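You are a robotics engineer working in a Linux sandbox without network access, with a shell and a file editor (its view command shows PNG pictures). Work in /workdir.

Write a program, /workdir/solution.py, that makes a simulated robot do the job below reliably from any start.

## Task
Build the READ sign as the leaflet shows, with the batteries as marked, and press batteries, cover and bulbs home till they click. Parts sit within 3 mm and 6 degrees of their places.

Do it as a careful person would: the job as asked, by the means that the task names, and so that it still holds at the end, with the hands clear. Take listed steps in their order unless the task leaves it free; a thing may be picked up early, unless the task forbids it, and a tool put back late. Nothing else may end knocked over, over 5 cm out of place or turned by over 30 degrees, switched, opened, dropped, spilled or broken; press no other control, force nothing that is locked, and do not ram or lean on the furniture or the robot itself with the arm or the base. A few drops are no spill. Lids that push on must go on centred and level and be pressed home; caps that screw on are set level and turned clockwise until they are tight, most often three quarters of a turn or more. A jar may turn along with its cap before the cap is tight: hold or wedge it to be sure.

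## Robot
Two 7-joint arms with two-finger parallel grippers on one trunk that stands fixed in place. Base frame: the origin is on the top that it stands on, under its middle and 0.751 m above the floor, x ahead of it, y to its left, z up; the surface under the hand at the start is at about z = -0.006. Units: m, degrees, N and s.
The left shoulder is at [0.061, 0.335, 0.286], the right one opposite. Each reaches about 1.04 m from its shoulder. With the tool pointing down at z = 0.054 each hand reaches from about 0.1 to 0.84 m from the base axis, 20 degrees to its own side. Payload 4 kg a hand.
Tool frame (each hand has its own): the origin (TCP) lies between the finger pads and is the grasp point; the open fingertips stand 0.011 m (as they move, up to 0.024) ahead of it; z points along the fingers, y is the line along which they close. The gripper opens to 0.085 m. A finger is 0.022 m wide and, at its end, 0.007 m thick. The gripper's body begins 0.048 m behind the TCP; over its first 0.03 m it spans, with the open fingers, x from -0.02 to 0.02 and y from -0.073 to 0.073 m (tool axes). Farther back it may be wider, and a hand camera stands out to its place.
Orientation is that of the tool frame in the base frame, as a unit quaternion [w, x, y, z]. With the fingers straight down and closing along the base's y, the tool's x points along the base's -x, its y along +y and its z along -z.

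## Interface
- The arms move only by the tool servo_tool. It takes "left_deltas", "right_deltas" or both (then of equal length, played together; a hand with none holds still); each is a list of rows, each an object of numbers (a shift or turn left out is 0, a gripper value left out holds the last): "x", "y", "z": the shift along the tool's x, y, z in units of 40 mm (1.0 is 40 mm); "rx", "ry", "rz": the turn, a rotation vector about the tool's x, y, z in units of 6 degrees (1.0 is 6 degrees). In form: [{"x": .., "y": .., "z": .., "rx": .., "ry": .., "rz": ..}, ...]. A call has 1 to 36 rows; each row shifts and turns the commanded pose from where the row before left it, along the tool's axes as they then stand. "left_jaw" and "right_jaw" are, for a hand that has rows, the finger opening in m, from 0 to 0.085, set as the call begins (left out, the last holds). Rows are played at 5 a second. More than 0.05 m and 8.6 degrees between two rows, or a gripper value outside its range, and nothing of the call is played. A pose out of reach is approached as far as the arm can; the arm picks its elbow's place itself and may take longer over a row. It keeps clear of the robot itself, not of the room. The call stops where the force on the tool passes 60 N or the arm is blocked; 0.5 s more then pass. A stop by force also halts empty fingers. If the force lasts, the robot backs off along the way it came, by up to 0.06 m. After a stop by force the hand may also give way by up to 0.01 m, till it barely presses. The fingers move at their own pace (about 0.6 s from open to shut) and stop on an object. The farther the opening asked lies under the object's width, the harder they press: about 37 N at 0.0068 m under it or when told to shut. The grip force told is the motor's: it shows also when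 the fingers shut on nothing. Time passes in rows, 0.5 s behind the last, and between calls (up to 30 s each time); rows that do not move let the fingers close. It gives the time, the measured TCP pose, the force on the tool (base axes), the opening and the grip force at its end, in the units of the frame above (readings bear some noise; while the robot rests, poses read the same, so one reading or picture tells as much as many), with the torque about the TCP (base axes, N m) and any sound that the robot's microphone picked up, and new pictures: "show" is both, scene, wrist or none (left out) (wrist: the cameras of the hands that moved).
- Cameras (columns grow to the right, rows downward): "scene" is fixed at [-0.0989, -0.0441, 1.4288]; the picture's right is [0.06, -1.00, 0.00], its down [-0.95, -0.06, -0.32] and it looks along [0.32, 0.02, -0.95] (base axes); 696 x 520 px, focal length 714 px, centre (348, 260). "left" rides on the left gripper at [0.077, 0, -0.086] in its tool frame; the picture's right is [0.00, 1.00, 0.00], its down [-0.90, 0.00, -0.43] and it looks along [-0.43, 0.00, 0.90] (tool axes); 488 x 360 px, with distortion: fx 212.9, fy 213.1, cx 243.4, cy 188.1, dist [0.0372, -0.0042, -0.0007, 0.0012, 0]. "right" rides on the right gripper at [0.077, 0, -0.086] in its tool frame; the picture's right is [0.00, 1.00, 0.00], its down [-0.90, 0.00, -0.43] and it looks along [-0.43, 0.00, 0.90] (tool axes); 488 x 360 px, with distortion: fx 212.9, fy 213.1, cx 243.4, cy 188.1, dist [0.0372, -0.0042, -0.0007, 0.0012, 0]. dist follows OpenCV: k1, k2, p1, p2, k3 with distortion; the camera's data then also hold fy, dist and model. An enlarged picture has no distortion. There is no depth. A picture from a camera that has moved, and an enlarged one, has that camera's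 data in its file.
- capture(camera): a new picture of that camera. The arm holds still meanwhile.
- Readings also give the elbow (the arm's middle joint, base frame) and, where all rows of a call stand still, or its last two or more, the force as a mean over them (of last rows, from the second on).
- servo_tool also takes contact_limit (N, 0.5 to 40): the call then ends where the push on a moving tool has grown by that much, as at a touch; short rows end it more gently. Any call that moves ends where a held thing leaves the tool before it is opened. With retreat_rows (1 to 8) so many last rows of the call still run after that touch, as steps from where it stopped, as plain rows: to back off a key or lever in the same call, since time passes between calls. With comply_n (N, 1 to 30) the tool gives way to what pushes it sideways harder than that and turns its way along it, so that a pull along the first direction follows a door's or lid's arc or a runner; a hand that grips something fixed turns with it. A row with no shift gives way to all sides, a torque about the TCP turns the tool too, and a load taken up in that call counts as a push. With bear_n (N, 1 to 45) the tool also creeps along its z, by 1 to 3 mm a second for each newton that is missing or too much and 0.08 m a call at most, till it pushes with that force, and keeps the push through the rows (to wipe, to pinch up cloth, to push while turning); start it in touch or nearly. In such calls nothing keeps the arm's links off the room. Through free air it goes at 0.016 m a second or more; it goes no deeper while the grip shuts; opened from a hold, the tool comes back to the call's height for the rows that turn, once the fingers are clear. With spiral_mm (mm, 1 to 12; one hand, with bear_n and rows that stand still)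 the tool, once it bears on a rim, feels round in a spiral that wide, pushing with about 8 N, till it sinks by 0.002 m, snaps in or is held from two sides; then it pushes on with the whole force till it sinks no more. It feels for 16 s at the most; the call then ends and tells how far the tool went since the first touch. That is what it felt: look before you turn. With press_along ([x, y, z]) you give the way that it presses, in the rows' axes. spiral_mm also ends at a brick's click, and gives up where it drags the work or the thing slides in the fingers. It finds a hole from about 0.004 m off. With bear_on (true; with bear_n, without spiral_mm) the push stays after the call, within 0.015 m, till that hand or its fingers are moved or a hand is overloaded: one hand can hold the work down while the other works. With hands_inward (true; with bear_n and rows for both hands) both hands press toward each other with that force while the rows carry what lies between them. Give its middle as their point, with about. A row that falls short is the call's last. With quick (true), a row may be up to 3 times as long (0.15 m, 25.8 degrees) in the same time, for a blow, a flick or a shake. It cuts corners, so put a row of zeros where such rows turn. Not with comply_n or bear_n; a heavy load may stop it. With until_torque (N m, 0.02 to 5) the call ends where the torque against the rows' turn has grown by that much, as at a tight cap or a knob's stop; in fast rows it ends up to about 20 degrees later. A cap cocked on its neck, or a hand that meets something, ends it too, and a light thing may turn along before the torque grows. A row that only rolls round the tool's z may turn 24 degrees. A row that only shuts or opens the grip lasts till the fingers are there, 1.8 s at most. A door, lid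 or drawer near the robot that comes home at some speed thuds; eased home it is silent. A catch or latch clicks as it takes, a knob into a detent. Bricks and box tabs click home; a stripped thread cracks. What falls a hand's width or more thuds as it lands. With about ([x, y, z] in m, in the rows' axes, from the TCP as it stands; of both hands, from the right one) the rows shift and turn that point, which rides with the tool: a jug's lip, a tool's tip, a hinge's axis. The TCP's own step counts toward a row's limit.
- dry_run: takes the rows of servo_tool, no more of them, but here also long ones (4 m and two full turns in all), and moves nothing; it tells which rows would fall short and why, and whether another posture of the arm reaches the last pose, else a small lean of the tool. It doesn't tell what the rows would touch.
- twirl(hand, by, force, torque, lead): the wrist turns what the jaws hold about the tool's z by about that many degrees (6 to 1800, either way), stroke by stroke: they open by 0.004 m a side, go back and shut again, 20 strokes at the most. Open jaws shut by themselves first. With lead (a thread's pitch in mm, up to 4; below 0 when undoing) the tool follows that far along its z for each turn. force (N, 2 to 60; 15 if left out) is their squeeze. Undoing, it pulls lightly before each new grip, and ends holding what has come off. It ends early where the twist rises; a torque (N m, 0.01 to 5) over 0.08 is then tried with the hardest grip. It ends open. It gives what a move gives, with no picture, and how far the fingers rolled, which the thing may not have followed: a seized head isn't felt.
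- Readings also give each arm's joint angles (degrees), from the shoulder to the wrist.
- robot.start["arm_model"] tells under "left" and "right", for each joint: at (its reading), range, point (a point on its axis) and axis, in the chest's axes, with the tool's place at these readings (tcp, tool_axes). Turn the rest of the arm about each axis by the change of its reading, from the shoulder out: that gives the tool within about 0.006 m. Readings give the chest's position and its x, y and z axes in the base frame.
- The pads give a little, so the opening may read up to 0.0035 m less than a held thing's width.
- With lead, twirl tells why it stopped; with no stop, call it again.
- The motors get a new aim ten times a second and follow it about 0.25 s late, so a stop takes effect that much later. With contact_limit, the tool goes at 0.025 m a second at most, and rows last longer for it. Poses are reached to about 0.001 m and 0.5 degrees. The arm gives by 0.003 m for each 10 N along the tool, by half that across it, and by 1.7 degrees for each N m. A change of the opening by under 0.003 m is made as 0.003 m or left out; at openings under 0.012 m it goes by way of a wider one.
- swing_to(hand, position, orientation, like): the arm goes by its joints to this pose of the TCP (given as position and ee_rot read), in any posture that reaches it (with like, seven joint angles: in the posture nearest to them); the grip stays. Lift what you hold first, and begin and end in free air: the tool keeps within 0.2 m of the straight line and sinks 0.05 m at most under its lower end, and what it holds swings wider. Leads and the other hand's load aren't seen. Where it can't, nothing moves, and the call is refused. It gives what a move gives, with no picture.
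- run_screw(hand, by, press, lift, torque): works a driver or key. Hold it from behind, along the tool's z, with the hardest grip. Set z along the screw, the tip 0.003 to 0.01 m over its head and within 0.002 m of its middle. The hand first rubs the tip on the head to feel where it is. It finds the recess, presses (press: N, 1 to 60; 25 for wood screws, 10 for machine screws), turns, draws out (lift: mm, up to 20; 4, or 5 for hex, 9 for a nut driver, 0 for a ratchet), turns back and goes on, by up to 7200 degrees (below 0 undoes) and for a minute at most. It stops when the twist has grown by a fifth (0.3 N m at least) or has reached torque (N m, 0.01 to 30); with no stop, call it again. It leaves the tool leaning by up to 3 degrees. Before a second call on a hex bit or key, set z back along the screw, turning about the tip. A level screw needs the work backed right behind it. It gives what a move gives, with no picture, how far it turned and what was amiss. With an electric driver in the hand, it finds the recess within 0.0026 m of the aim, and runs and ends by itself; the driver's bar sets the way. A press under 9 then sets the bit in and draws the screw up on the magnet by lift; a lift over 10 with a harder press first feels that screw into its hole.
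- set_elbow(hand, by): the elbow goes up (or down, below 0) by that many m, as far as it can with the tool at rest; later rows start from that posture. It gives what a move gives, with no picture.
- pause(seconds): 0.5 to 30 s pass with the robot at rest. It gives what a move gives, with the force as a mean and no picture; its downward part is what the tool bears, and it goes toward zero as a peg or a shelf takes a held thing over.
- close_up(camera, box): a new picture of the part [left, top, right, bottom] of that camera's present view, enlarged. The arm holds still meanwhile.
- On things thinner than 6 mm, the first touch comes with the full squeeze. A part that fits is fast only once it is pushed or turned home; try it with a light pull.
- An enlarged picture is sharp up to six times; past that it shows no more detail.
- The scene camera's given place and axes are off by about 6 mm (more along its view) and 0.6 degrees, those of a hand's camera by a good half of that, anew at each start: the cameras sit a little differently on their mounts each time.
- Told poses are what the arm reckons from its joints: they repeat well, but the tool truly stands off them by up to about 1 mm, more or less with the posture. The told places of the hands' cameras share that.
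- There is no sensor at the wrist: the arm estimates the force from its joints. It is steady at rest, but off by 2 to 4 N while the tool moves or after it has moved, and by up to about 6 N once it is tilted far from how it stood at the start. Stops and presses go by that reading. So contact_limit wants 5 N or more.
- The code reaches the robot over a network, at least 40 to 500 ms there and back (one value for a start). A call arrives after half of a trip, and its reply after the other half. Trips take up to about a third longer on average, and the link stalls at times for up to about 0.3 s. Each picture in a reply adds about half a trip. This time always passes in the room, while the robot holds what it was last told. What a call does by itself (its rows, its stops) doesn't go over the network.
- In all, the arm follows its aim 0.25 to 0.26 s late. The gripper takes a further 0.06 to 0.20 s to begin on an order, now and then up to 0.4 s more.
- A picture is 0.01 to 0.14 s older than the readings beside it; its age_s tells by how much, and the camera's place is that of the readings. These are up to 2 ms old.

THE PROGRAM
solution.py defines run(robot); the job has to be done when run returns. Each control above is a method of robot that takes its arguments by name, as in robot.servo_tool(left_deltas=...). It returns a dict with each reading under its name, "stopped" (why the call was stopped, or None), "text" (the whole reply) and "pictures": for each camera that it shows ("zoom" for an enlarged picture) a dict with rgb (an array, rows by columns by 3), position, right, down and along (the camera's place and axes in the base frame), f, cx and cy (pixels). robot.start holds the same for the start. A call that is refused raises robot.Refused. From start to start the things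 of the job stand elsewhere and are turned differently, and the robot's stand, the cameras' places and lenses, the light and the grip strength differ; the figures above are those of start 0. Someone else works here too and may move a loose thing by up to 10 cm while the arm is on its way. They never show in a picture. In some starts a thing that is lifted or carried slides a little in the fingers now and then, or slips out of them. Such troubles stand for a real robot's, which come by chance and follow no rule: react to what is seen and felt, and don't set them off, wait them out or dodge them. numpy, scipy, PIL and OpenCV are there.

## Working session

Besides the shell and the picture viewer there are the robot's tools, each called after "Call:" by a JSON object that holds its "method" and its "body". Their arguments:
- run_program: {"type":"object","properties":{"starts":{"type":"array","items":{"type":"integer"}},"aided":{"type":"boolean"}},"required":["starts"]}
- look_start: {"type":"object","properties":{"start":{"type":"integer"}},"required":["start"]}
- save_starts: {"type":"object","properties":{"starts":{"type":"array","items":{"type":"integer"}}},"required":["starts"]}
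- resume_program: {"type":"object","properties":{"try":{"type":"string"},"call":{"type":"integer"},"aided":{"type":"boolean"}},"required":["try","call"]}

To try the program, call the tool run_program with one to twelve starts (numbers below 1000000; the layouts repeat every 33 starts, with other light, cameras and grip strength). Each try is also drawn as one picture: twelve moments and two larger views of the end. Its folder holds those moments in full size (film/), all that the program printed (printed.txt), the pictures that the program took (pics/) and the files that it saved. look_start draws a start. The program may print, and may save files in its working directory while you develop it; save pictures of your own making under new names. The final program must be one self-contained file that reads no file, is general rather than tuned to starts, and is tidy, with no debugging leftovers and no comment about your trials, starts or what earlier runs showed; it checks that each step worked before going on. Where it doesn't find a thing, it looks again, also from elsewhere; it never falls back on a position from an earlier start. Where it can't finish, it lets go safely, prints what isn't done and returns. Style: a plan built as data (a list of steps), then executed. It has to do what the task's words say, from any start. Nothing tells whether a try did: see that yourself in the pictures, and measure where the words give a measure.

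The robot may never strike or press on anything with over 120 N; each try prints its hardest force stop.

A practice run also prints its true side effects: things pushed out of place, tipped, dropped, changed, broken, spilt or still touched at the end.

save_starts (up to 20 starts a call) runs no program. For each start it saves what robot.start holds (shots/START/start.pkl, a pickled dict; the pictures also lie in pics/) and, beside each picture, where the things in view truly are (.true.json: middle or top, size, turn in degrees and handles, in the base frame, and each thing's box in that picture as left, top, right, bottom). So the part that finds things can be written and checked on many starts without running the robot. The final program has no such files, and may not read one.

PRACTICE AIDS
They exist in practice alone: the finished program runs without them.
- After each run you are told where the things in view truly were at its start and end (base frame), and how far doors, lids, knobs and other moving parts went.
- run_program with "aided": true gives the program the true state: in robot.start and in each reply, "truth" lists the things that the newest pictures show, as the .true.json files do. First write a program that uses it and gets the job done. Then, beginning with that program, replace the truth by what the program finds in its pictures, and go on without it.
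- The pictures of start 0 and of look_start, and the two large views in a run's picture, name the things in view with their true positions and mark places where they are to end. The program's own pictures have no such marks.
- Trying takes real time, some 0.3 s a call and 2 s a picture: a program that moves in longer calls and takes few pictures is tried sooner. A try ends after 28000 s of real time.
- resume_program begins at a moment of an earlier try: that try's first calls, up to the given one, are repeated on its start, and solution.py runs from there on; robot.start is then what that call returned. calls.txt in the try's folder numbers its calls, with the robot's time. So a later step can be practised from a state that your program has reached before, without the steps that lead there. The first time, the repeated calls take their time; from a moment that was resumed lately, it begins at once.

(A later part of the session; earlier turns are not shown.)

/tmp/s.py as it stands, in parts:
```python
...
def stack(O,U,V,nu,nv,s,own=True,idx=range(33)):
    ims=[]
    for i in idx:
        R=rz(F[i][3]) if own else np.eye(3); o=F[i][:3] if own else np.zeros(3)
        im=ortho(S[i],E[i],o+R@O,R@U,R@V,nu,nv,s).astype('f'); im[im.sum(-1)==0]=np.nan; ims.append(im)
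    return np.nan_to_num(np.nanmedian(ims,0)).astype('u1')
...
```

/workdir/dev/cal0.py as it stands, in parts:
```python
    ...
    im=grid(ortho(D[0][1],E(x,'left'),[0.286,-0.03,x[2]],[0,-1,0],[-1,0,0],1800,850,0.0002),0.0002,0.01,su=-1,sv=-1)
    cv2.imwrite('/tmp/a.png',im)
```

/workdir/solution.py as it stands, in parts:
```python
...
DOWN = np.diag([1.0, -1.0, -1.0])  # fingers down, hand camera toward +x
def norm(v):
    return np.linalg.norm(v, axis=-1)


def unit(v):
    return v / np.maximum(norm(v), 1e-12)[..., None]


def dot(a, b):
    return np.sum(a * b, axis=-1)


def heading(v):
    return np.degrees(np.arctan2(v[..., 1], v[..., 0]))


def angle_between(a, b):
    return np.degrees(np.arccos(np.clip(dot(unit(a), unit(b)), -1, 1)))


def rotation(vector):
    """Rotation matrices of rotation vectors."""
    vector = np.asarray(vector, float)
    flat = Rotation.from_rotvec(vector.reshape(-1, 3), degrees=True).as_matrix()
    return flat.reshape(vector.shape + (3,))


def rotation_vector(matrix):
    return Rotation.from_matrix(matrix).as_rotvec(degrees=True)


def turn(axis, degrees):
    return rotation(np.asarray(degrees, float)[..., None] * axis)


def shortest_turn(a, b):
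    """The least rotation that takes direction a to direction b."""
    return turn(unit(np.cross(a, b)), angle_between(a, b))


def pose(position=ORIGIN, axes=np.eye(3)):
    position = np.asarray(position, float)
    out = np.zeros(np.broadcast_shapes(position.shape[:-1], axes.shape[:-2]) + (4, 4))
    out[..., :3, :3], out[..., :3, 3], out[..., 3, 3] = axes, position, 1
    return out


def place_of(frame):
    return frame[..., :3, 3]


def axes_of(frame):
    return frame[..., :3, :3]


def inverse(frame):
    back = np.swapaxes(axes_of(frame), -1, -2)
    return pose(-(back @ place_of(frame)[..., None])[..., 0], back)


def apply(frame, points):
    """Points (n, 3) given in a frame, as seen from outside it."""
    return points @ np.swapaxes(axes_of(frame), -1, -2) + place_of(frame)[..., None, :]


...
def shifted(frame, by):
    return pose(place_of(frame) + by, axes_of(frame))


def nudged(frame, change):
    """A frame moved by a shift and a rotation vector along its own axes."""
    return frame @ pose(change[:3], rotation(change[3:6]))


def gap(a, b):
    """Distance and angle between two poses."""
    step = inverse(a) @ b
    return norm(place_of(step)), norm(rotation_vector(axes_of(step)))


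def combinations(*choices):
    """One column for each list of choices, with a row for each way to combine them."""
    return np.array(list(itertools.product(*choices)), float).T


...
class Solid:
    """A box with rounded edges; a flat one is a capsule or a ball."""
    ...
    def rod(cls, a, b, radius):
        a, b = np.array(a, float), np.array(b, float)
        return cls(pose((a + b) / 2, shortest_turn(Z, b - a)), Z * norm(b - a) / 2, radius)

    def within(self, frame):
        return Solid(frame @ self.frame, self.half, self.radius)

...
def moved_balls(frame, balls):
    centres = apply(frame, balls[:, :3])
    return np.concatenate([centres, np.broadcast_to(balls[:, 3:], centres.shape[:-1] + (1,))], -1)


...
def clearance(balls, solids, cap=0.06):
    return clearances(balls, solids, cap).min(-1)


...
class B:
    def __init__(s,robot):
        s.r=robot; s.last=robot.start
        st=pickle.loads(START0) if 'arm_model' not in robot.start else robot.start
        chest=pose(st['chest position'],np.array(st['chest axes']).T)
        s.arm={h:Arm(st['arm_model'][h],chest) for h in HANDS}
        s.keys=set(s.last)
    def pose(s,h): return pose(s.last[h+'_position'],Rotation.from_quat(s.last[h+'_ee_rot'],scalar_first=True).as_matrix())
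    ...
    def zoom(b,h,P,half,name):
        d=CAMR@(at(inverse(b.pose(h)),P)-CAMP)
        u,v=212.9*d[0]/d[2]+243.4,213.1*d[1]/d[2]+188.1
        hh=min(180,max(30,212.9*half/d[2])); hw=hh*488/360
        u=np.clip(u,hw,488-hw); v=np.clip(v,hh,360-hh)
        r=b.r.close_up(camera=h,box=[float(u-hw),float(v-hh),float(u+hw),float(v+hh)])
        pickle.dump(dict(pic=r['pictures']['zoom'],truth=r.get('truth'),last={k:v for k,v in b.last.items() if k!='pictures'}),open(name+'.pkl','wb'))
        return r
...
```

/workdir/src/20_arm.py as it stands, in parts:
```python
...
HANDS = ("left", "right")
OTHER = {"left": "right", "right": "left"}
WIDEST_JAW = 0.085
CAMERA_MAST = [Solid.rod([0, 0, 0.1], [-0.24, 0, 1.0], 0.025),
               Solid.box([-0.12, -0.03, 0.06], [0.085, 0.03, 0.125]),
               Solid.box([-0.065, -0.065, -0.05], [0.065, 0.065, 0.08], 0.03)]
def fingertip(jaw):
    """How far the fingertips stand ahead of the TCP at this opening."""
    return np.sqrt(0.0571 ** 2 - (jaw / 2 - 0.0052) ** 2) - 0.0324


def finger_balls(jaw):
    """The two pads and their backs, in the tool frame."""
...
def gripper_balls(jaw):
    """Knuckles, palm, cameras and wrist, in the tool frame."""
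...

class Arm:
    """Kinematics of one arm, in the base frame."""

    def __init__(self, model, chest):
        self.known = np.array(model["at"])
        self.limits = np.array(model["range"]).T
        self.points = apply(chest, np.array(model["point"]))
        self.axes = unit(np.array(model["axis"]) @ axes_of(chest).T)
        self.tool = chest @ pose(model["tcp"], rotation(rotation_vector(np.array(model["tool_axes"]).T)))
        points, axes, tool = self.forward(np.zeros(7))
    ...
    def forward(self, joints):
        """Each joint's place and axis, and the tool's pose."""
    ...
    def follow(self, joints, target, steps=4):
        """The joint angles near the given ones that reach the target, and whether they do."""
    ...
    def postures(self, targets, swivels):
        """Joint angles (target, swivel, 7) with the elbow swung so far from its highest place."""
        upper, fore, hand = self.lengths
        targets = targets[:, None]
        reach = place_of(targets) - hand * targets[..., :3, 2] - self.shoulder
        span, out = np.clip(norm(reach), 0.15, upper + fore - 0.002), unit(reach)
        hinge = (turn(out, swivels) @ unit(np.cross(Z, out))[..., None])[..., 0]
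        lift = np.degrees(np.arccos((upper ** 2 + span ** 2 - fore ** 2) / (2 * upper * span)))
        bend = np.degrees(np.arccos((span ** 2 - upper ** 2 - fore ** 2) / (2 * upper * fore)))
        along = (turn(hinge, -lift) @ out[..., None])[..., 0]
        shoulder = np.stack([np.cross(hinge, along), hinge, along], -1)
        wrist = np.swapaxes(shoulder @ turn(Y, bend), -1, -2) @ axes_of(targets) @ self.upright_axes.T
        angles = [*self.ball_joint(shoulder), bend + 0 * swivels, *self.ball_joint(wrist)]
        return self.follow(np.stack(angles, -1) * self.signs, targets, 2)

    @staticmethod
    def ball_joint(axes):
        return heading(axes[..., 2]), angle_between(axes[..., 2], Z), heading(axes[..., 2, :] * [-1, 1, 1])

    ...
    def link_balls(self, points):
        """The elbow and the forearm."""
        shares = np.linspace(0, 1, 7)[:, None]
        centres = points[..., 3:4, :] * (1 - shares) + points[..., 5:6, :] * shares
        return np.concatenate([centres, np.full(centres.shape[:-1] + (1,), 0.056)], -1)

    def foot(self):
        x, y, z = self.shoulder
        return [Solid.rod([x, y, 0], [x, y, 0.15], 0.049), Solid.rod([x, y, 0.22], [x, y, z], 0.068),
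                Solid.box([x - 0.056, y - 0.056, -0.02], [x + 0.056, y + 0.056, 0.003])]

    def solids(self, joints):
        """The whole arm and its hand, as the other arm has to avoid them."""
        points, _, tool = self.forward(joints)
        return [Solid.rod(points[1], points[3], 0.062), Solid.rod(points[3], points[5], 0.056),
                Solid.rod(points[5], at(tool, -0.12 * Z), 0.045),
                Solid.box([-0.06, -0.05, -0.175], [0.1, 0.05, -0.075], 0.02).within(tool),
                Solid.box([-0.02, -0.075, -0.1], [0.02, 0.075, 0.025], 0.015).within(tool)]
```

```bash
cd /workdir; python3 - <<'E'
import re
s=open('src/20_arm.py').read()
s=s.replace('''        angles = [*self.ball_joint(shoulder), bend + 0 * swivels, *self.ball_joint(wrist)]
        return self.follow(np.stack(angles, -1) * self.signs, targets, 2)
''','''        joints = np.stack([*self.ball_joint(shoulder), bend + 0 * swivels, *self.ball_joint(wrist)], -1)
        twisted = np.abs(joints[..., 2]) > 90
        joints[twisted, :3] = (joints[twisted, :3] * [1, -1, 1] + [0, 180, 0]) % 360 - 180
        return self.follow(joints * self.signs, targets, 2)
''')
s=s.replace('''class Arm:
''','''def hand_balls(jaw):
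    return np.vstack([finger_balls(jaw), gripper_balls(jaw)])


def finger_solids(jaw):
    """What of a hand can hide things from a camera, in the tool frame."""
    inner, tip = jaw / 2, fingertip(jaw)
    one = [Solid.box([-0.011, inner, tip - 0.038], [0.011, inner + 0.0075, tip]),
           Solid.box([-0.0075, inner, tip - 0.04], [0.0075, inner + 0.014, tip - 0.004]),
           Solid.box([-0.02, inner, tip - 0.1], [0.02, inner + 0.034, tip - 0.037], 0.006),
           Solid.rod([0, inner + 0.025, tip - 0.052], [0, 0.057, -0.062 - 0.55 * inner], 0.014)]
    return one + [solid.within(pose(axes=turn(Z, 180))) for solid in one]


class Arm:
''')
s=s.replace('''        """The whole arm and its hand, as the other arm has to avoid them."""''','''        """The arm and its hand without the fingers."""''')
s=s.replace('''Solid.box([-0.02, -0.075, -0.1], [0.02, 0.075, 0.025], 0.015)''','''Solid.box([-0.02, -0.043, -0.1], [0.02, 0.043, -0.048], 0.015)''')
open('src/20_arm.py','w').write(s)
E
cat > src/40_vision.py <<'E'
# ---------------------------------------------------------------- pictures

# Hue, hue tolerance and least saturation of the kit's colours under white light.
COLOURS = {"pink": (338, 16, 0.25), "yellow": (49, 7.5, 0.55), "teal": (183, 18, 0.4),
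           "purple": (279, 15, 0.35), "green": (132, 24, 0.35), "red": (4, 12, 0.62)}


def ramp(value, low, high):
    return np.clip((value - low) / (high - low), 0, 1)


def likeness(rgb, colour):
    """How much each pixel has this colour, from 0 to 1; for "dark" a measure without scale."""
    if colour == "dark":
        return -np.log(rgb[..., 2] + 0.04)
    hue, saturation, value = np.moveaxis(cv2.cvtColor(np.float32(rgb), cv2.COLOR_RGB2HSV), -1, 0)
    middle, tolerance, least = COLOURS[colour]
    off = np.abs((hue - middle + 180) % 360 - 180)
    return (ramp(off, 1.3 * tolerance, 0.7 * tolerance) * ramp(saturation, least - 0.08, least + 0.08)
            * ramp(value, 0.03, 0.08))


@dataclass
class Piece:
    """A convex piece of a thing, in one colour (None for bare metal)."""
    points: np.ndarray
    colour: str

    @classmethod
    def box(cls, low, high, colour):
        return cls(combinations(*zip(low, high)).T, colour)


def circle(radius, count=32):
    return turn(Z, np.arange(count) * 360 / count) @ (radius * X)


def in_sight(eyes, points, solids, margin=0.001):
    """Whether the lines from the points to the eyes pass all solids."""
    shares = np.linspace(0.08, 0.95, 36)[:, None] ** 2
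    line = points[..., None, :] + (eyes - points)[..., None, :] * shares
    balls = np.concatenate([line, np.zeros(line.shape[:-1] + (1,))], -1)
    return clearance(balls, solids, abs(margin) + 0.001) > margin


@dataclass
class View:
    """A picture without distortion, from a hand's camera."""
    hand: str
    rgb: np.ndarray
    focus: float
    centre: np.ndarray
    camera: np.ndarray
    tool: np.ndarray
    jaw: float
    screens: list

    def pixels(self, points):
        """Columns and rows of points in the camera's frame."""
        return self.focus * points[..., :2] / np.maximum(points[..., 2:], 1e-3) + self.centre

    def project(self, points):
        return self.pixels((points - place_of(self.camera)) @ axes_of(self.camera))

    def shows(self, pixels, border=0):
        return np.all((pixels > border) & (pixels < np.array(self.rgb.shape[1::-1]) - 1 - border), -1)

    def colours_at(self, pixels):
        return cv2.remap(self.rgb, np.float32(pixels), None, cv2.INTER_CUBIC,
                         borderMode=cv2.BORDER_REPLICATE).clip(0)

    def outline(self, pieces, seen_at):
        """Points round the pieces (in their own frame), outward directions in the picture, colours."""
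        hulls, rims = [], []
        for piece in pieces:
            flat = self.pixels(apply(seen_at, piece.points))
            order = cv2.convexHull(np.float32(flat), returnPoints=False)[:, 0]
            loop = np.r_[order, order[0]]
            sides = np.diff(flat[loop], axis=0)
            outward = unit(sides[:, ::-1] * [1, -1])
            hulls.append((outward, dot(outward, flat[order])))
            walked = np.r_[0, np.cumsum(norm(sides))]
            count = int(np.clip(walked[-1] / 5, 12, 90))
            stations = (np.arange(count) + 0.5) * walked[-1] / count
            side = np.clip(np.searchsorted(walked, stations) - 1, 0, len(sides) - 1)
            share = ((stations - walked[side]) / np.maximum(norm(sides[side]), 1e-9))[:, None]
            points = piece.points[loop[side]] * (1 - share) + piece.points[loop[side + 1]] * share
            rims.append((points, outward[side], piece.colour))
        for i, (points, outward, colour) in enumerate(rims):
            flat = self.pixels(apply(seen_at, points))
            free = self.shows(flat, 4)
            for normals, offsets in hulls[:i] + hulls[i + 1:]:
                free &= (flat @ normals.T - offsets).max(1) > 1
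            if free.any():
                yield points[free], outward[free], colour

    def edges(self, pieces, seen_at, reach, screens):
        """Model points, edge pixels found within reach of them, directions; and the share found."""
        found, wanted = [np.zeros((0, 7))], 0
        for points, outward, colour in self.outline(pieces, seen_at):
            clear = in_sight(place_of(self.camera), apply(self.camera @ seen_at, points), screens)
            if not clear.any():
                continue
            points, outward = points[clear], outward[clear]
            local = apply(seen_at, points)
            span = max(2.0, reach * self.focus / local[:, 2].mean())
            steps = np.arange(-span - 3, span + 3.01, 0.5)
            middle = self.pixels(local)
            strip = self.colours_at(middle[:, None] + steps[:, None] * outward[:, None])
            slope = 2 * norm(ndimage.gaussian_filter1d(strip, 1.6, axis=1, order=1))
            drop = np.ones_like(slope)
            if colour:
                inside = ndimage.uniform_filter1d(likeness(strip, colour), 3, axis=1)
                drop = np.roll(inside, 5, 1) - np.roll(inside, -5, 1)
            peak = (slope >= np.roll(slope, 1, 1)) & (slope > np.roll(slope, -1, 1)) & (np.abs(steps) <= span)
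            merit = peak * (drop > 0.15) * (slope > 0.012) * drop * np.sqrt(slope) * np.exp(-(steps / span) ** 2)
            best, rows = merit.argmax(1), np.arange(len(points))
            before, top, after = (slope[rows, best + k] for k in (-1, 0, 1))
            offset = steps[best] + 0.25 * (after - before) / np.maximum(2 * top - before - after, 1e-9)
            found.append(np.hstack([points, middle + offset[:, None] * outward, outward])[merit.max(1) > 0])
            wanted += len(points)
        return np.vstack(found), wanted

    def misses(self, edges, seen_at):
        """By how many pixels the model's points miss their edges."""
        return dot(self.pixels(apply(seen_at, edges[:, :3])) - edges[:, 3:5], edges[:, 5:])


def fit_outlines(sightings, seen_at, spread, reaches):
    """Adjust unknowns, each expected within its spread of 0, till outlines lie on edges.

    sightings lists (view, pieces, screens); seen_at(unknowns) gives, for each, the pieces'
    pose in that camera's frame. Returns the unknowns and each outline's matching share.
    """
    scaled = np.zeros(len(spread))
    for reach in reaches:
        matches = [view.edges(pieces, frame, reach, screens)
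                   for (view, pieces, screens), frame in zip(sightings, seen_at(scaled * spread))]

        def misses(guess):
            return [view.misses(edges, frame)
                    for (view, _, _), (edges, _), frame in zip(sightings, matches, seen_at(guess * spread))]

        softness = max(0.6, 400 * reach)

        def cost(guess):
            miss = np.concatenate(misses(guess)) / softness
            return np.r_[0.7 * np.sign(miss) * np.sqrt(np.log1p(miss ** 2)), guess]

        scaled = least_squares(cost, scaled, max_nfev=12, ftol=1e-4).x
    shares = [np.sum(np.abs(miss) < max(1.0, 0.0004 * view.focus / frame[2, 3])) / max(wanted, 20)
              for miss, (_, wanted), (view, _, _), frame
              in zip(misses(scaled), matches, sightings, seen_at(scaled * spread))]
    return scaled * spread, np.array(shares)


E
cat > src/50_rig.py <<'E'
# ---------------------------------------------------------------- moving and looking

SWIVELS = np.array([0.0, -18, 18, -36, 36, -55, 55])
SIGHT_LINE = turn(Y, -8) @ Z  # in the tool frame; the fingers are not in its way
PARKED = {"left": pose([0.27, 0.56, 0.3], turn(Z, -30) @ DOWN),
          "right": pose([0.27, -0.56, 0.3], turn(Z, 30) @ DOWN)}


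class Setback(Exception):
    """A step did not work out this time."""


class Rig:
    """The robot's controls, in terms of poses in the base frame."""

    def __init__(self, robot):
        self.robot, self.state = robot, robot.start
        chest = pose(self.state["chest position"], rotation(rotation_vector(np.array(self.state["chest axes"]).T)))
        self.arms = {hand: Arm(self.state["arm_model"][hand], chest) for hand in HANDS}
        self.aim = {hand: self.tool(hand) for hand in HANDS}
        self.lens = {hand: self.state["pictures"][hand] for hand in HANDS}
        self.mount = {hand: inverse(self.tool(hand)) @ self.told_camera(self.lens[hand]) for hand in HANDS}
        self.mount_error = {hand: pose() for hand in HANDS}
        self.white = {hand: np.ones(3) for hand in HANDS}
        self.load = {hand: np.zeros((0, 4)) for hand in HANDS}

    def tool(self, hand):
        axes = Rotation.from_quat(self.state[f"{hand}_ee_rot"], scalar_first=True).as_matrix()
        return pose(self.state[f"{hand}_position"], axes)

    def joints(self, hand):
        return np.array(self.state[f"{hand}_joint angles"])

    def jaw(self, hand):
        return self.state[f"{hand}_width"]

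    def force(self, hand):
        return np.array(self.state[f"{hand}_ft_force"])

    def body(self, hand):
        return np.vstack([hand_balls(self.jaw(hand)), self.load[hand]])

    def fingers(self, hand):
        return [solid.within(self.tool(hand)) for solid in finger_solids(self.jaw(hand))]

    def limb(self, hand):
        return self.arms[hand].solids(self.joints(hand)) + self.fingers(hand)

    def stand(self):
        return CAMERA_MAST + self.arms["left"].foot() + self.arms["right"].foot()

    # Short, straight moves.

    def servo(self, hand, rows, jaw=None, **options):
        if jaw is not None:
            options[f"{hand}_jaw"] = float(np.clip(jaw, 0, WIDEST_JAW))
        try:
            self.state = self.robot.servo_tool(**{f"{hand}_deltas": rows}, **options)
        except self.robot.Refused as refusal:
            raise Setback(f"a move was refused: {refusal}") from refusal
        if self.state["stopped"] or "bear_n" in options or "comply_n" in options:
            self.aim[hand] = self.tool(hand)

    def glide(self, hand, target, step=0.02, **options):
        """Go straight to a pose; tells whether nothing stopped the hand."""
        change = inverse(self.aim[hand]) @ target
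        shift, twist = place_of(change), rotation_vector(axes_of(change))
        count = int(np.clip(np.ceil(max(norm(shift) / step, norm(twist) / 5)), 1, 36))
        rows = [dict(zip(("x", "y", "z", "rx", "ry", "rz"),
                         np.r_[shift @ rotation(twist * i / count) / 0.04 / count, twist / 6 / count].tolist()))
                for i in range(count)]
        self.servo(hand, rows, **options)
        distance, angle = gap(self.tool(hand), target)
        arrived = not self.state["stopped"] and distance < 0.004 and angle < 3
        self.aim[hand] = target if arrived else self.tool(hand)
        return arrived

    def hold(self, hand, rows=1, **options):
        self.servo(hand, [{"x": 0.0}] * rows, **options)

    # Long moves, by the joints.

    def best_postures(self, hand, targets, solids, near=None):
        """For each target the best joint angles and their cost, which is infinite out of reach."""
        arm = self.arms[hand]
        joints, reached = arm.postures(targets, SWIVELS)
        slack = arm.slack(joints) / [15, 10, 15, 3, 15, 6, 10]
        room = clearance(arm.link_balls(arm.forward(joints)[0]),
                         solids + CAMERA_MAST + self.arms[OTHER[hand]].foot())
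        cost = ((SWIVELS / 45) ** 2 + np.sum(ramp(slack, 3, 1) ** 2, -1) + ramp(room, 0.06, 0.02)
                + ramp(joints[..., 3], 50, 20))
        if near is not None:
            cost += np.abs(joints - near).max(-1) / 150
        cost[~reached | (slack.min(-1) < 1) | (room < 0.02) | (joints[..., 3] < 20)] = np.inf
        return joints[np.arange(len(targets)), cost.argmin(1)], cost.min(1)

    def routes(self, hand, goal, solids):
        """Clear ways to a posture, as lists of postures, the shortest first."""
        arm, start, body = self.arms[hand], self.joints(hand), self.body(hand)
        other = [Solid(s.frame, s.half, s.radius + 0.015) for s in self.limb(OTHER[hand])]
        around = solids + other + CAMERA_MAST + self.arms[OTHER[hand]].foot()

        def raised(joints):
            tool = arm.forward(joints)[2]
            inward = (0.28 - tool[0, 3]) * X
            shifts = np.array([0.05 * Z, 0.11 * Z, 0.04 * Z + 0.5 * inward, 0.1 * Z + inward, 0.19 * Z + inward])
            found, reached = arm.follow(np.tile(joints, (len(shifts), 1)), shifted(tool, shifts), 6)
            return [None, *np.clip(found[reached], arm.limits[0] + 4, arm.limits[1] - 4)]

        checked = {}

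        def passable(a, b):
            key = (a.tobytes(), b.tobytes())
            if key not in checked:
                points, _, tools = arm.forward(np.linspace(a, b, int(np.abs(b - a).max() / 2.5) + 6))
                room = np.minimum(clearance(moved_balls(tools, body), around + arm.foot(), 0.03),
                                  clearance(arm.link_balls(points), around, 0.03))
                track = place_of(tools)
                from_ends = np.minimum(
                    room[0] + 0.15 * norm(track - track[0]) if a is start else 1,
                    max(room[-1], 0.003) + 0.15 * norm(track - track[-1]) if b is goal else 1)
                checked[key] = (np.all(room > np.minimum(0.018, from_ends - 0.002))
                                and track[:, 2].min() > min(track[0, 2], track[-1, 2]) - 0.04
                                and norm(track - np.linspace(track[0], track[-1], len(track))).max() < 0.17)
            return checked[key]

        ways = [[start, *(via for via in vias if via is not None), goal]
                for vias in itertools.product(raised(start), raised((start + goal) / 2), raised(goal))]
        ways.sort(key=lambda way: np.sum(np.abs(np.diff(way, axis=0)).max(1) + 25))
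        return (way[1:] for way in ways if all(passable(a, b) for a, b in zip(way, way[1:])))

    def swing(self, hand, target, joints):
        self.state = self.robot.swing_to(
            hand=hand, position=place_of(target).tolist(), like=joints.tolist(),
            orientation=Rotation.from_matrix(axes_of(target)).as_quat(scalar_first=True).tolist())
        arrived = not self.state["stopped"] and gap(self.tool(hand), target)[0] < 0.006
        self.aim[hand] = target if arrived else self.tool(hand)
        if not arrived:
            raise Setback(f"the {hand} arm stopped on its way: {self.state['stopped']}")

    def travel(self, hand, target, joints, solids, make_room=True):
        """Go round everything to a pose; the other arm makes room if it has to."""
        for skip in range(4):
            way = next(itertools.islice(self.routes(hand, joints, solids), skip, None), None)
            if way is None:
                break
            try:
                for via in way[:-1]:
                    self.swing(hand, self.arms[hand].forward(via)[2], via)
                return self.swing(hand, target, joints)
            except self.robot.Refused:
                continue
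        if not make_room or self.is_parked(OTHER[hand]):
            raise Setback(f"no clear way for the {hand} arm")
        self.park(OTHER[hand], solids)
        return self.travel(hand, target, joints, solids, False)

    def is_parked(self, hand):
        return gap(self.tool(hand), PARKED[hand])[0] < 0.01

    def park(self, hand, solids):
        if not self.is_parked(hand):
            joints, _ = self.best_postures(hand, PARKED[hand][None], [])
            self.travel(hand, PARKED[hand], joints[0], solids, False)

    # The hands' cameras.

    @staticmethod
    def told_camera(picture):
        axes = np.array([picture["right"], picture["down"], picture["along"]]).T
        return pose(picture["position"], rotation(rotation_vector(axes)))

    def eye(self, hand):
        return place_of(self.tool(hand) @ self.mount[hand])

    def lens_pixels(self, hand, points):
        local = apply(inverse(self.tool(hand) @ self.mount[hand] @ self.mount_error[hand]), points)
        lens = self.lens[hand]
        return lens["f"] * local[:, :2] / np.maximum(local[:, 2:], 1e-3) + [lens["cx"], lens["cy"]]

    def picture(self, hand, points):
        """An enlarged picture that takes in the points."""
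        whole = np.array(self.lens[hand]["rgb"].shape[1::-1])
        pixels = self.lens_pixels(hand, points).clip(0, whole)
        half = whole / 2 * np.clip((np.ptp(pixels, axis=0) / whole).max(), 1 / 6, 0.98)
        middle = np.clip((pixels.min(0) + pixels.max(0)) / 2, half, whole - half)
        shot = self.robot.close_up(camera=hand, box=np.r_[middle - half, middle + half].tolist())["pictures"]["zoom"]
        return View(hand, np.float32(shot["rgb"] / 255 / self.white[hand]), shot["f"],
                    np.array([shot["cx"], shot["cy"]]) - 0.5, self.told_camera(shot) @ self.mount_error[hand],
                    self.tool(hand), self.jaw(hand), self.fingers(hand) + self.limb(OTHER[hand]) + self.stand())

    def viewpoints(self, hand, points, eyes, cost, solids, screens):
        """Tool poses and postures that put the camera at one of the eyes, the best first."""
        seen = in_sight(eyes[:, None], points, screens + self.stand()).mean(1)
        eyes, cost = eyes[seen > 0.5], (cost + 8 * (1 - seen))[seen > 0.5]
        rolls = turn(SIGHT_LINE, np.arange(0, 360, 30))
        axes = shortest_turn(DOWN @ SIGHT_LINE, points.mean(0) - eyes)[:, None] @ DOWN @ rolls
        tools = pose(eyes[:, None] - axes @ place_of(self.mount[hand]), axes).reshape(-1, 4, 4)
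        cost = np.repeat(cost, len(rolls))
        order = np.argsort(cost, kind="stable")
        for batch in np.split(order, range(360, len(order), 360)):
            batch = batch[clearance(moved_balls(tools[batch], self.body(hand)), solids + self.stand(), 0.04) > 0.03]
            if len(batch):
                joints, strain = self.best_postures(hand, tools[batch], solids, self.joints(hand))
                total = cost[batch] + strain
                for i in np.argsort(total)[:np.isfinite(total).sum()]:
                    yield tools[batch[i]], joints[i], total[i]

    def look(self, hand, points, toward, distance, solids):
        """Bring the camera to see the points from about this direction and distance."""
        eyes = eyes_round(points.mean(0), [distance, 1.35 * distance])
        offsets = eyes - points.mean(0)
        cost = (angle_between(offsets, toward) / 15) ** 2 + 5 * (norm(offsets) / distance - 1)
        for tool, joints, _ in itertools.islice(self.viewpoints(hand, points, eyes, cost, solids, solids), 0, 12, 4):
            try:
                return self.travel(hand, tool, joints, solids)
            except Setback:
                continue
        raise Setback(f"the {hand} camera finds no place to look from")


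def eyes_round(point, distances):
    """Places on domes over a point."""
    directions = [turn(Z, np.arange(count) * 360 / count) @ turn(Y, lean) @ Z
                  for lean, count in ((0, 1), (13, 6), (26, 12), (39, 16), (52, 20), (65, 24))]
    return point + np.vstack([distance * np.vstack(directions) for distance in distances])


E
cat > src/45_kit.py <<'E'
# ---------------------------------------------------------------- the kit and its workbench
# All in the sign's frame: origin on the mat under the middle of the sign's base,
# x toward its back, y toward the first letter.

DECK = 0.028  # height of the base's top
TABLE = -0.007
MAT_LOW, MAT_HIGH = np.array([-0.095, -0.43]), np.array([0.205, 0.43])
SOCKETS = [np.array([-0.052, y, DECK]) for y in np.linspace(0.14, -0.14, 8)]
SLOTS = [np.array([0, y, DECK]) for y in np.linspace(0.12, -0.12, 4)]
CRADLES = [np.array([0.05, y, DECK]) for y in (0.032, -0.032)]
LABELS = [np.array([0.024, y, DECK]) for y in (0.033, -0.031)]
SLOT_HALF, LABEL_HALF = np.array([0.0095, 0.0325, 0]), np.array([0.0073, 0.0248, 0])
DECK_MARKS = ([Piece(circle(0.009) + socket, "dark") for socket in SOCKETS]
              + [Piece.box(slot - SLOT_HALF, slot + SLOT_HALF, "dark") for slot in SLOTS]
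              + [Piece.box(label - LABEL_HALF, label + LABEL_HALF, "dark") for label in LABELS])
DECK_CORNERS = combinations([-0.075, 0.075], [-0.17, 0.17], [DECK + 0.002]).T

FLOORS = [Solid.box([-0.6, -1, -0.1], [0.8, 1, TABLE]), Solid.box([*MAT_LOW, -0.05], [*MAT_HIGH, 0])]
BASE = Solid.box([-0.075, -0.17, -0.01], [0.075, 0.17, DECK])
CRADLE_WALLS = Solid.box([0.039, -0.061, 0.02], [0.061, 0.061, 0.039])
SWITCH = Solid.box([0.045, -0.135, 0.02], [0.063, -0.103, 0.038])
BULB_RACK = Solid.box([-0.056, 0.21, -0.01], [0.066, 0.41, 0.014])
BATTERY_RESTS = [Solid.box([0.128, y - 0.003, -0.01], [0.15, y + 0.003, 0.011]) for y in (0.027, 0.063, 0.112, 0.148)]
LETTER_STANDS = [Solid.box([x - 0.013, y - 0.036, -0.01], [x + 0.013, y + 0.036, 0.007])
                 for x in (-0.021, 0.084) for y in (-0.245, -0.345)]
SHELF = [Solid.box([0.23, -0.468, 0.102], [0.6, 0.468, 0.215]),
         Solid.box([0.23, -0.468, -0.01], [0.6, -0.442, 0.2]), Solid.box([0.23, 0.442, -0.01], [0.6, 0.468, 0.2]),
         Solid.box([0, -0.35, 0], [0.2, 0.35, 0.32]).within(pose([0.24, 0, 0.21], turn(Y, 25)))]
CLOTH = Solid.box([-0.095, 0.462, -0.08], [0.165, 0.75, 0.09], 0.04)
FIXTURES = [*FLOORS, BASE, CRADLE_WALLS, SWITCH, BULB_RACK, *BATTERY_RESTS, *LETTER_STANDS, *SHELF, CLOTH]


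E
cat > src/60_bench.py <<'E'
# ---------------------------------------------------------------- finding the sign

UNKNOWN_BENCH = [Solid.box([-1, -1, -0.1], [1, 1, 0.13]), Solid.box([0.44, -1, 0], [1, 1, 0.22])]


def pad_pieces(jaw):
    inner, tip = jaw / 2, fingertip(jaw)
    return [Piece.box([-0.011, side * inner, tip - 0.037], [0.011, side * (inner + 0.0065), tip], "dark")
            for side in (1, -1)]


def spot_sign(view):
    """The sign's rough pose, by matching its top to the picture laid flat; and how well it matches."""
    cell = 0.002
    xs, ys = np.arange(0.0, 0.56, cell), np.arange(-0.55, 0.45, cell)
    pixels = view.project(np.stack(np.broadcast_arrays(xs[:, None], ys, DECK), -1))
    flat = view.colours_at(pixels)[..., 2].copy()
    flat[~view.shows(pixels)] = np.median(flat)
    matches = []
    for yaw in np.arange(-20, 21, 1.0):
        template = np.full((121, 201), 0.5, np.float32)
        for points, shade in [(DECK_CORNERS, 1)] + [(mark.points, 0.4) for mark in DECK_MARKS]:
            corners = (points @ turn(Z, yaw).T)[:, 1::-1] / cell + [100, 60]
            cv2.fillConvexPoly(template, cv2.convexHull(np.int32(np.round(corners))), shade)
        _, match, _, (column, row) = cv2.minMaxLoc(cv2.matchTemplate(flat, template, cv2.TM_CCOEFF_NORMED))
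        matches.append((pose([xs[row + 60], ys[column + 100], 0], turn(Z, yaw)), match))
    return max(matches, key=lambda found: found[1])


def align_to_sign(view, sign, spread, reaches):
    """The sign's pose as this view has it, and the matching share of its marks."""
    change, shares = fit_outlines([(view, DECK_MARKS, view.screens)],
                                  lambda x: [inverse(view.camera) @ nudged(sign, x)], np.repeat(spread, 3), reaches)
    return nudged(sign, change), shares[0]


def find_sign(rig):
    """Look over the bench from above, from one place after another."""
    for hand in HANDS:
        tool = rig.tool(hand)
        rig.glide(hand, shifted(tool, [min(0, 0.39 - tool[0, 3]), 0, max(0, 0.3 - tool[2, 3])]))
    rig.park("right", UNKNOWN_BENCH)
    for y in (-0.05, 0.12, -0.2):
        area = combinations([0.12, 0.42], [y - 0.33, y + 0.33], [0.0]).T
        rig.look("left", area.mean(0, keepdims=True) + 0.14 * Z, Z, 0.28, UNKNOWN_BENCH)
        view = rig.picture("left", area)
        sign, match = spot_sign(view)
        if match > 0.5:
            sign, share = align_to_sign(view, sign, [0.02, 0.5], (0.008, 0.005, 0.003, 0.002))
            if share > 0.6:
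                return pose(place_of(sign), turn(Z, heading(sign[:3, 0])))
    raise Setback("the sign's base is not to be seen")


E
cat > dev/dbg.py <<'E'

# ---- development only
import pickle, time, traceback
np.set_printoptions(precision=2, suppress=True, linewidth=200)
def keep(name, obj):
    def plain(o):
        if isinstance(o, View):
            d = dict(o.__dict__); d['rgb'] = np.float16(o.rgb); d['screens'] = [(s.frame, s.half, s.radius) for s in o.screens]; return {'View': d}
        if isinstance(o, (list, tuple)): return [plain(x) for x in o]
        if isinstance(o, dict): return {k: plain(v) for k, v in o.items()}
        return o
    pickle.dump(plain(obj), open(name + '.pkl', 'wb'))
class Spy:
    def __init__(s, robot, verbose=True):
        s._r = robot; s.start = robot.start; s.Refused = robot.Refused; s.n = 0; s.verbose = verbose; s.truth = {}; s.t0 = time.time(); s.keys = set(robot.start)
    def __getattr__(s, name):
        f = getattr(s._r, name)
        def call(**k):
            try: r = f(**k)
            except s._r.Refused as e:
                print('   REFUSED', name, k.get('hand'), e); raise
            s.n += 1; s.last = r
            if s.verbose and 'time_s' in r:
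                h = k.get('hand') or ('left' if 'left_deltas' in k else 'right')
                o = {a: (round(b, 4) if isinstance(b, float) else b) for a, b in k.items() if a in ('contact_limit', 'bear_n', 'spiral_mm', 'comply_n', h + '_jaw')}
                ex = {a: b for a, b in r.items() if a not in s.keys and 'joints allow' not in a and 'mean force' not in a}
                print('   #%d %s %s t%.0f' % (s.n, name[:5], h[0], r['time_s']), np.round(np.array(r[h + '_position']) * 1e3, 1), np.int32(r[h + '_joint angles']) if name == 'swing_to' else 'F%s w%.1f' % (r[h + '_ft_force'], r[h + '_width'] * 1e3), o or '', r['stopped'] or '', ex or '')
            return r
        return call
E
cat > dev/load.py <<'E'
import glob,pickle,sys,time
for f in sorted(glob.glob('/workdir/src/*.py')): exec(compile(open(f).read(),f,'exec'))
np.set_printoptions(precision=2,suppress=True,linewidth=200)
def load(f):
    def back(o):
        if isinstance(o,dict) and 'View' in o:
            d=o['View']; d['rgb']=np.float32(d['rgb']); d['screens']=[Solid(*s) for s in d['screens']]; return View(**d)
        if isinstance(o,list): return [back(x) for x in o]
        if isinstance(o,dict): return {k:back(v) for k,v in o.items()}
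        return o
    return back(pickle.load(open(f,'rb')))
def bgr(rgb): return np.ascontiguousarray((np.clip(rgb,0,1)*255).astype('u1')[...,::-1])
def draw(view,items,sc=2,reach=0.001,screens=None):
    im=cv2.resize(bgr(view.rgb),None,fx=sc,fy=sc,interpolation=cv2.INTER_CUBIC)
    for pieces,frame in items:
        S=inverse(view.camera)@frame
        for P,_,_ in view.outline(pieces,S):
            for u in view.pixels(apply(S,P)): cv2.circle(im,tuple(np.int32(np.round((u+.5)*sc-.5))),1,(255,0,0),-1)
        if reach:
            e,_=view.edges(pieces,S,reach,view.screens if screens is None else screens)
            for u in e[:,3:5]: cv2.circle(im,tuple(np.int32(np.round((u+.5)*sc-.5))),1,(0,0,255),-1)
    return im
def mont(ims,cols,f='/tmp/a.png',labels=None):
    H=max(i.shape[0] for i in ims);W=max(i.shape[1] for i in ims); M=np.zeros((-(-len(ims)//cols)*H,cols*W,3),np.uint8)
    for k,i in enumerate(ims):
        y,x=k//cols*H,k%cols*W; M[y:y+i.shape[0],x:x+i.shape[1]]=i
        if labels: cv2.putText(M,str(labels[k]),(x+2,y+14),0,0.5,(0,0,255),1)
    cv2.imwrite(f,M)
def ortho(view,O,U,V,nu,nv,s,step=None,u0=0,v0=0,su=1,sv=1):
    a,b=np.meshgrid((np.arange(nu)-nu/2)*s,(np.arange(nv)-nv/2)*s)
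    im=bgr(view.colours_at(view.project(np.array(O)+a[...,None]*np.array(U)+b[...,None]*np.array(V))))
    if step:
        ov=im.copy()
        for k in range(-60,60):
            x=int(round(nu/2+k*step/s)); y=int(round(nv/2+k*step/s)); cv2.line(ov,(x,0),(x,nv),(255,0,0),1); cv2.line(ov,(0,y),(nu,y),(255,0,0),1)
        im=cv2.addWeighted(im,.75,ov,.25,0)
        for k in range(-60,60):
            x=int(round(nu/2+k*step/s)); y=int(round(nv/2+k*step/s))
            cv2.putText(im,'%d'%round((u0+su*k*step)*1000),(x,10),0,0.35,(0,0,255)); cv2.putText(im,'%d'%round((v0+sv*k*step)*1000),(0,y),0,0.35,(0,0,255))
    return im
E
cat src/*.py dev/dbg.py > solution.py; cat >> solution.py <<'E'
def run(robot):
    robot=Spy(robot); rig=Rig(robot)
    sign=find_sign(rig); print(sign)
    solids=[s.within(sign) for s in FIXTURES+[Solid.box([-0.04,-0.39,0],[0.1,-0.2,0.1])]]
    views=[]
    for hand,side in (('left',1),('right',-1)):
        for toward in ([0,0,1],[-0.55,0.1*side,1],[0.45,0.3*side,1],[0,-0.5*side,1]):
            P=apply(sign,DECK_CORNERS)
            rig.look(hand,P,np.array(toward),0.27,solids)
            views.append(rig.picture(hand,P))
            if toward[1]==0:
                for jaw in (0.024,0.085):
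                    rig.hold(hand,jaw=jaw)
                    views.append(rig.picture(hand,apply(rig.tool(hand),combinations([-0.02,0.02],[-jaw/2-0.012,jaw/2+0.012],[0,0.02]).T)))
    keep('cal',dict(views=views,sign=sign))
    out=[]
    for hand,P,half,toward in (('right',[-0.021,-0.295,0.05],[0.01,0.09,0.05],[-1,0,0.6]),('right',[0.084,-0.295,0.05],[0.01,0.09,0.05],[-1,0,1]),('right',[0.084,-0.295,0.05],[0.01,0.09,0.05],[1,0,1]),('right',[0.03,-0.295,0.05],[0.07,0.09,0.05],[0,1,0.7]),('right',[0.05,0,0.042],[0.02,0.07,0.01],[0,0,1]),('right',[0.05,0,0.042],[0.02,0.07,0.01],[-1,0,0.6]),('left',[0,0.31,0.02],[0.07,0.11,0.0],[0,0,1]),('left',[0,0.31,0.02],[0.07,0.11,0.0],[0,-1,0.7])):
        P=np.array(P)
        try: rig.look(hand,apply(sign,P[None]+([0,0,0.055] if P[1]<-0.2 else 0)),np.array(toward),0.22,solids)
        except Setback as e: print(e); continue
        out.append(rig.picture(hand,apply(sign,Piece.box(P-half,P+half,None).points)))
    keep('parts',out)
    print('wall',time.time()-robot.t0)
E
```

```text
(no output)
```

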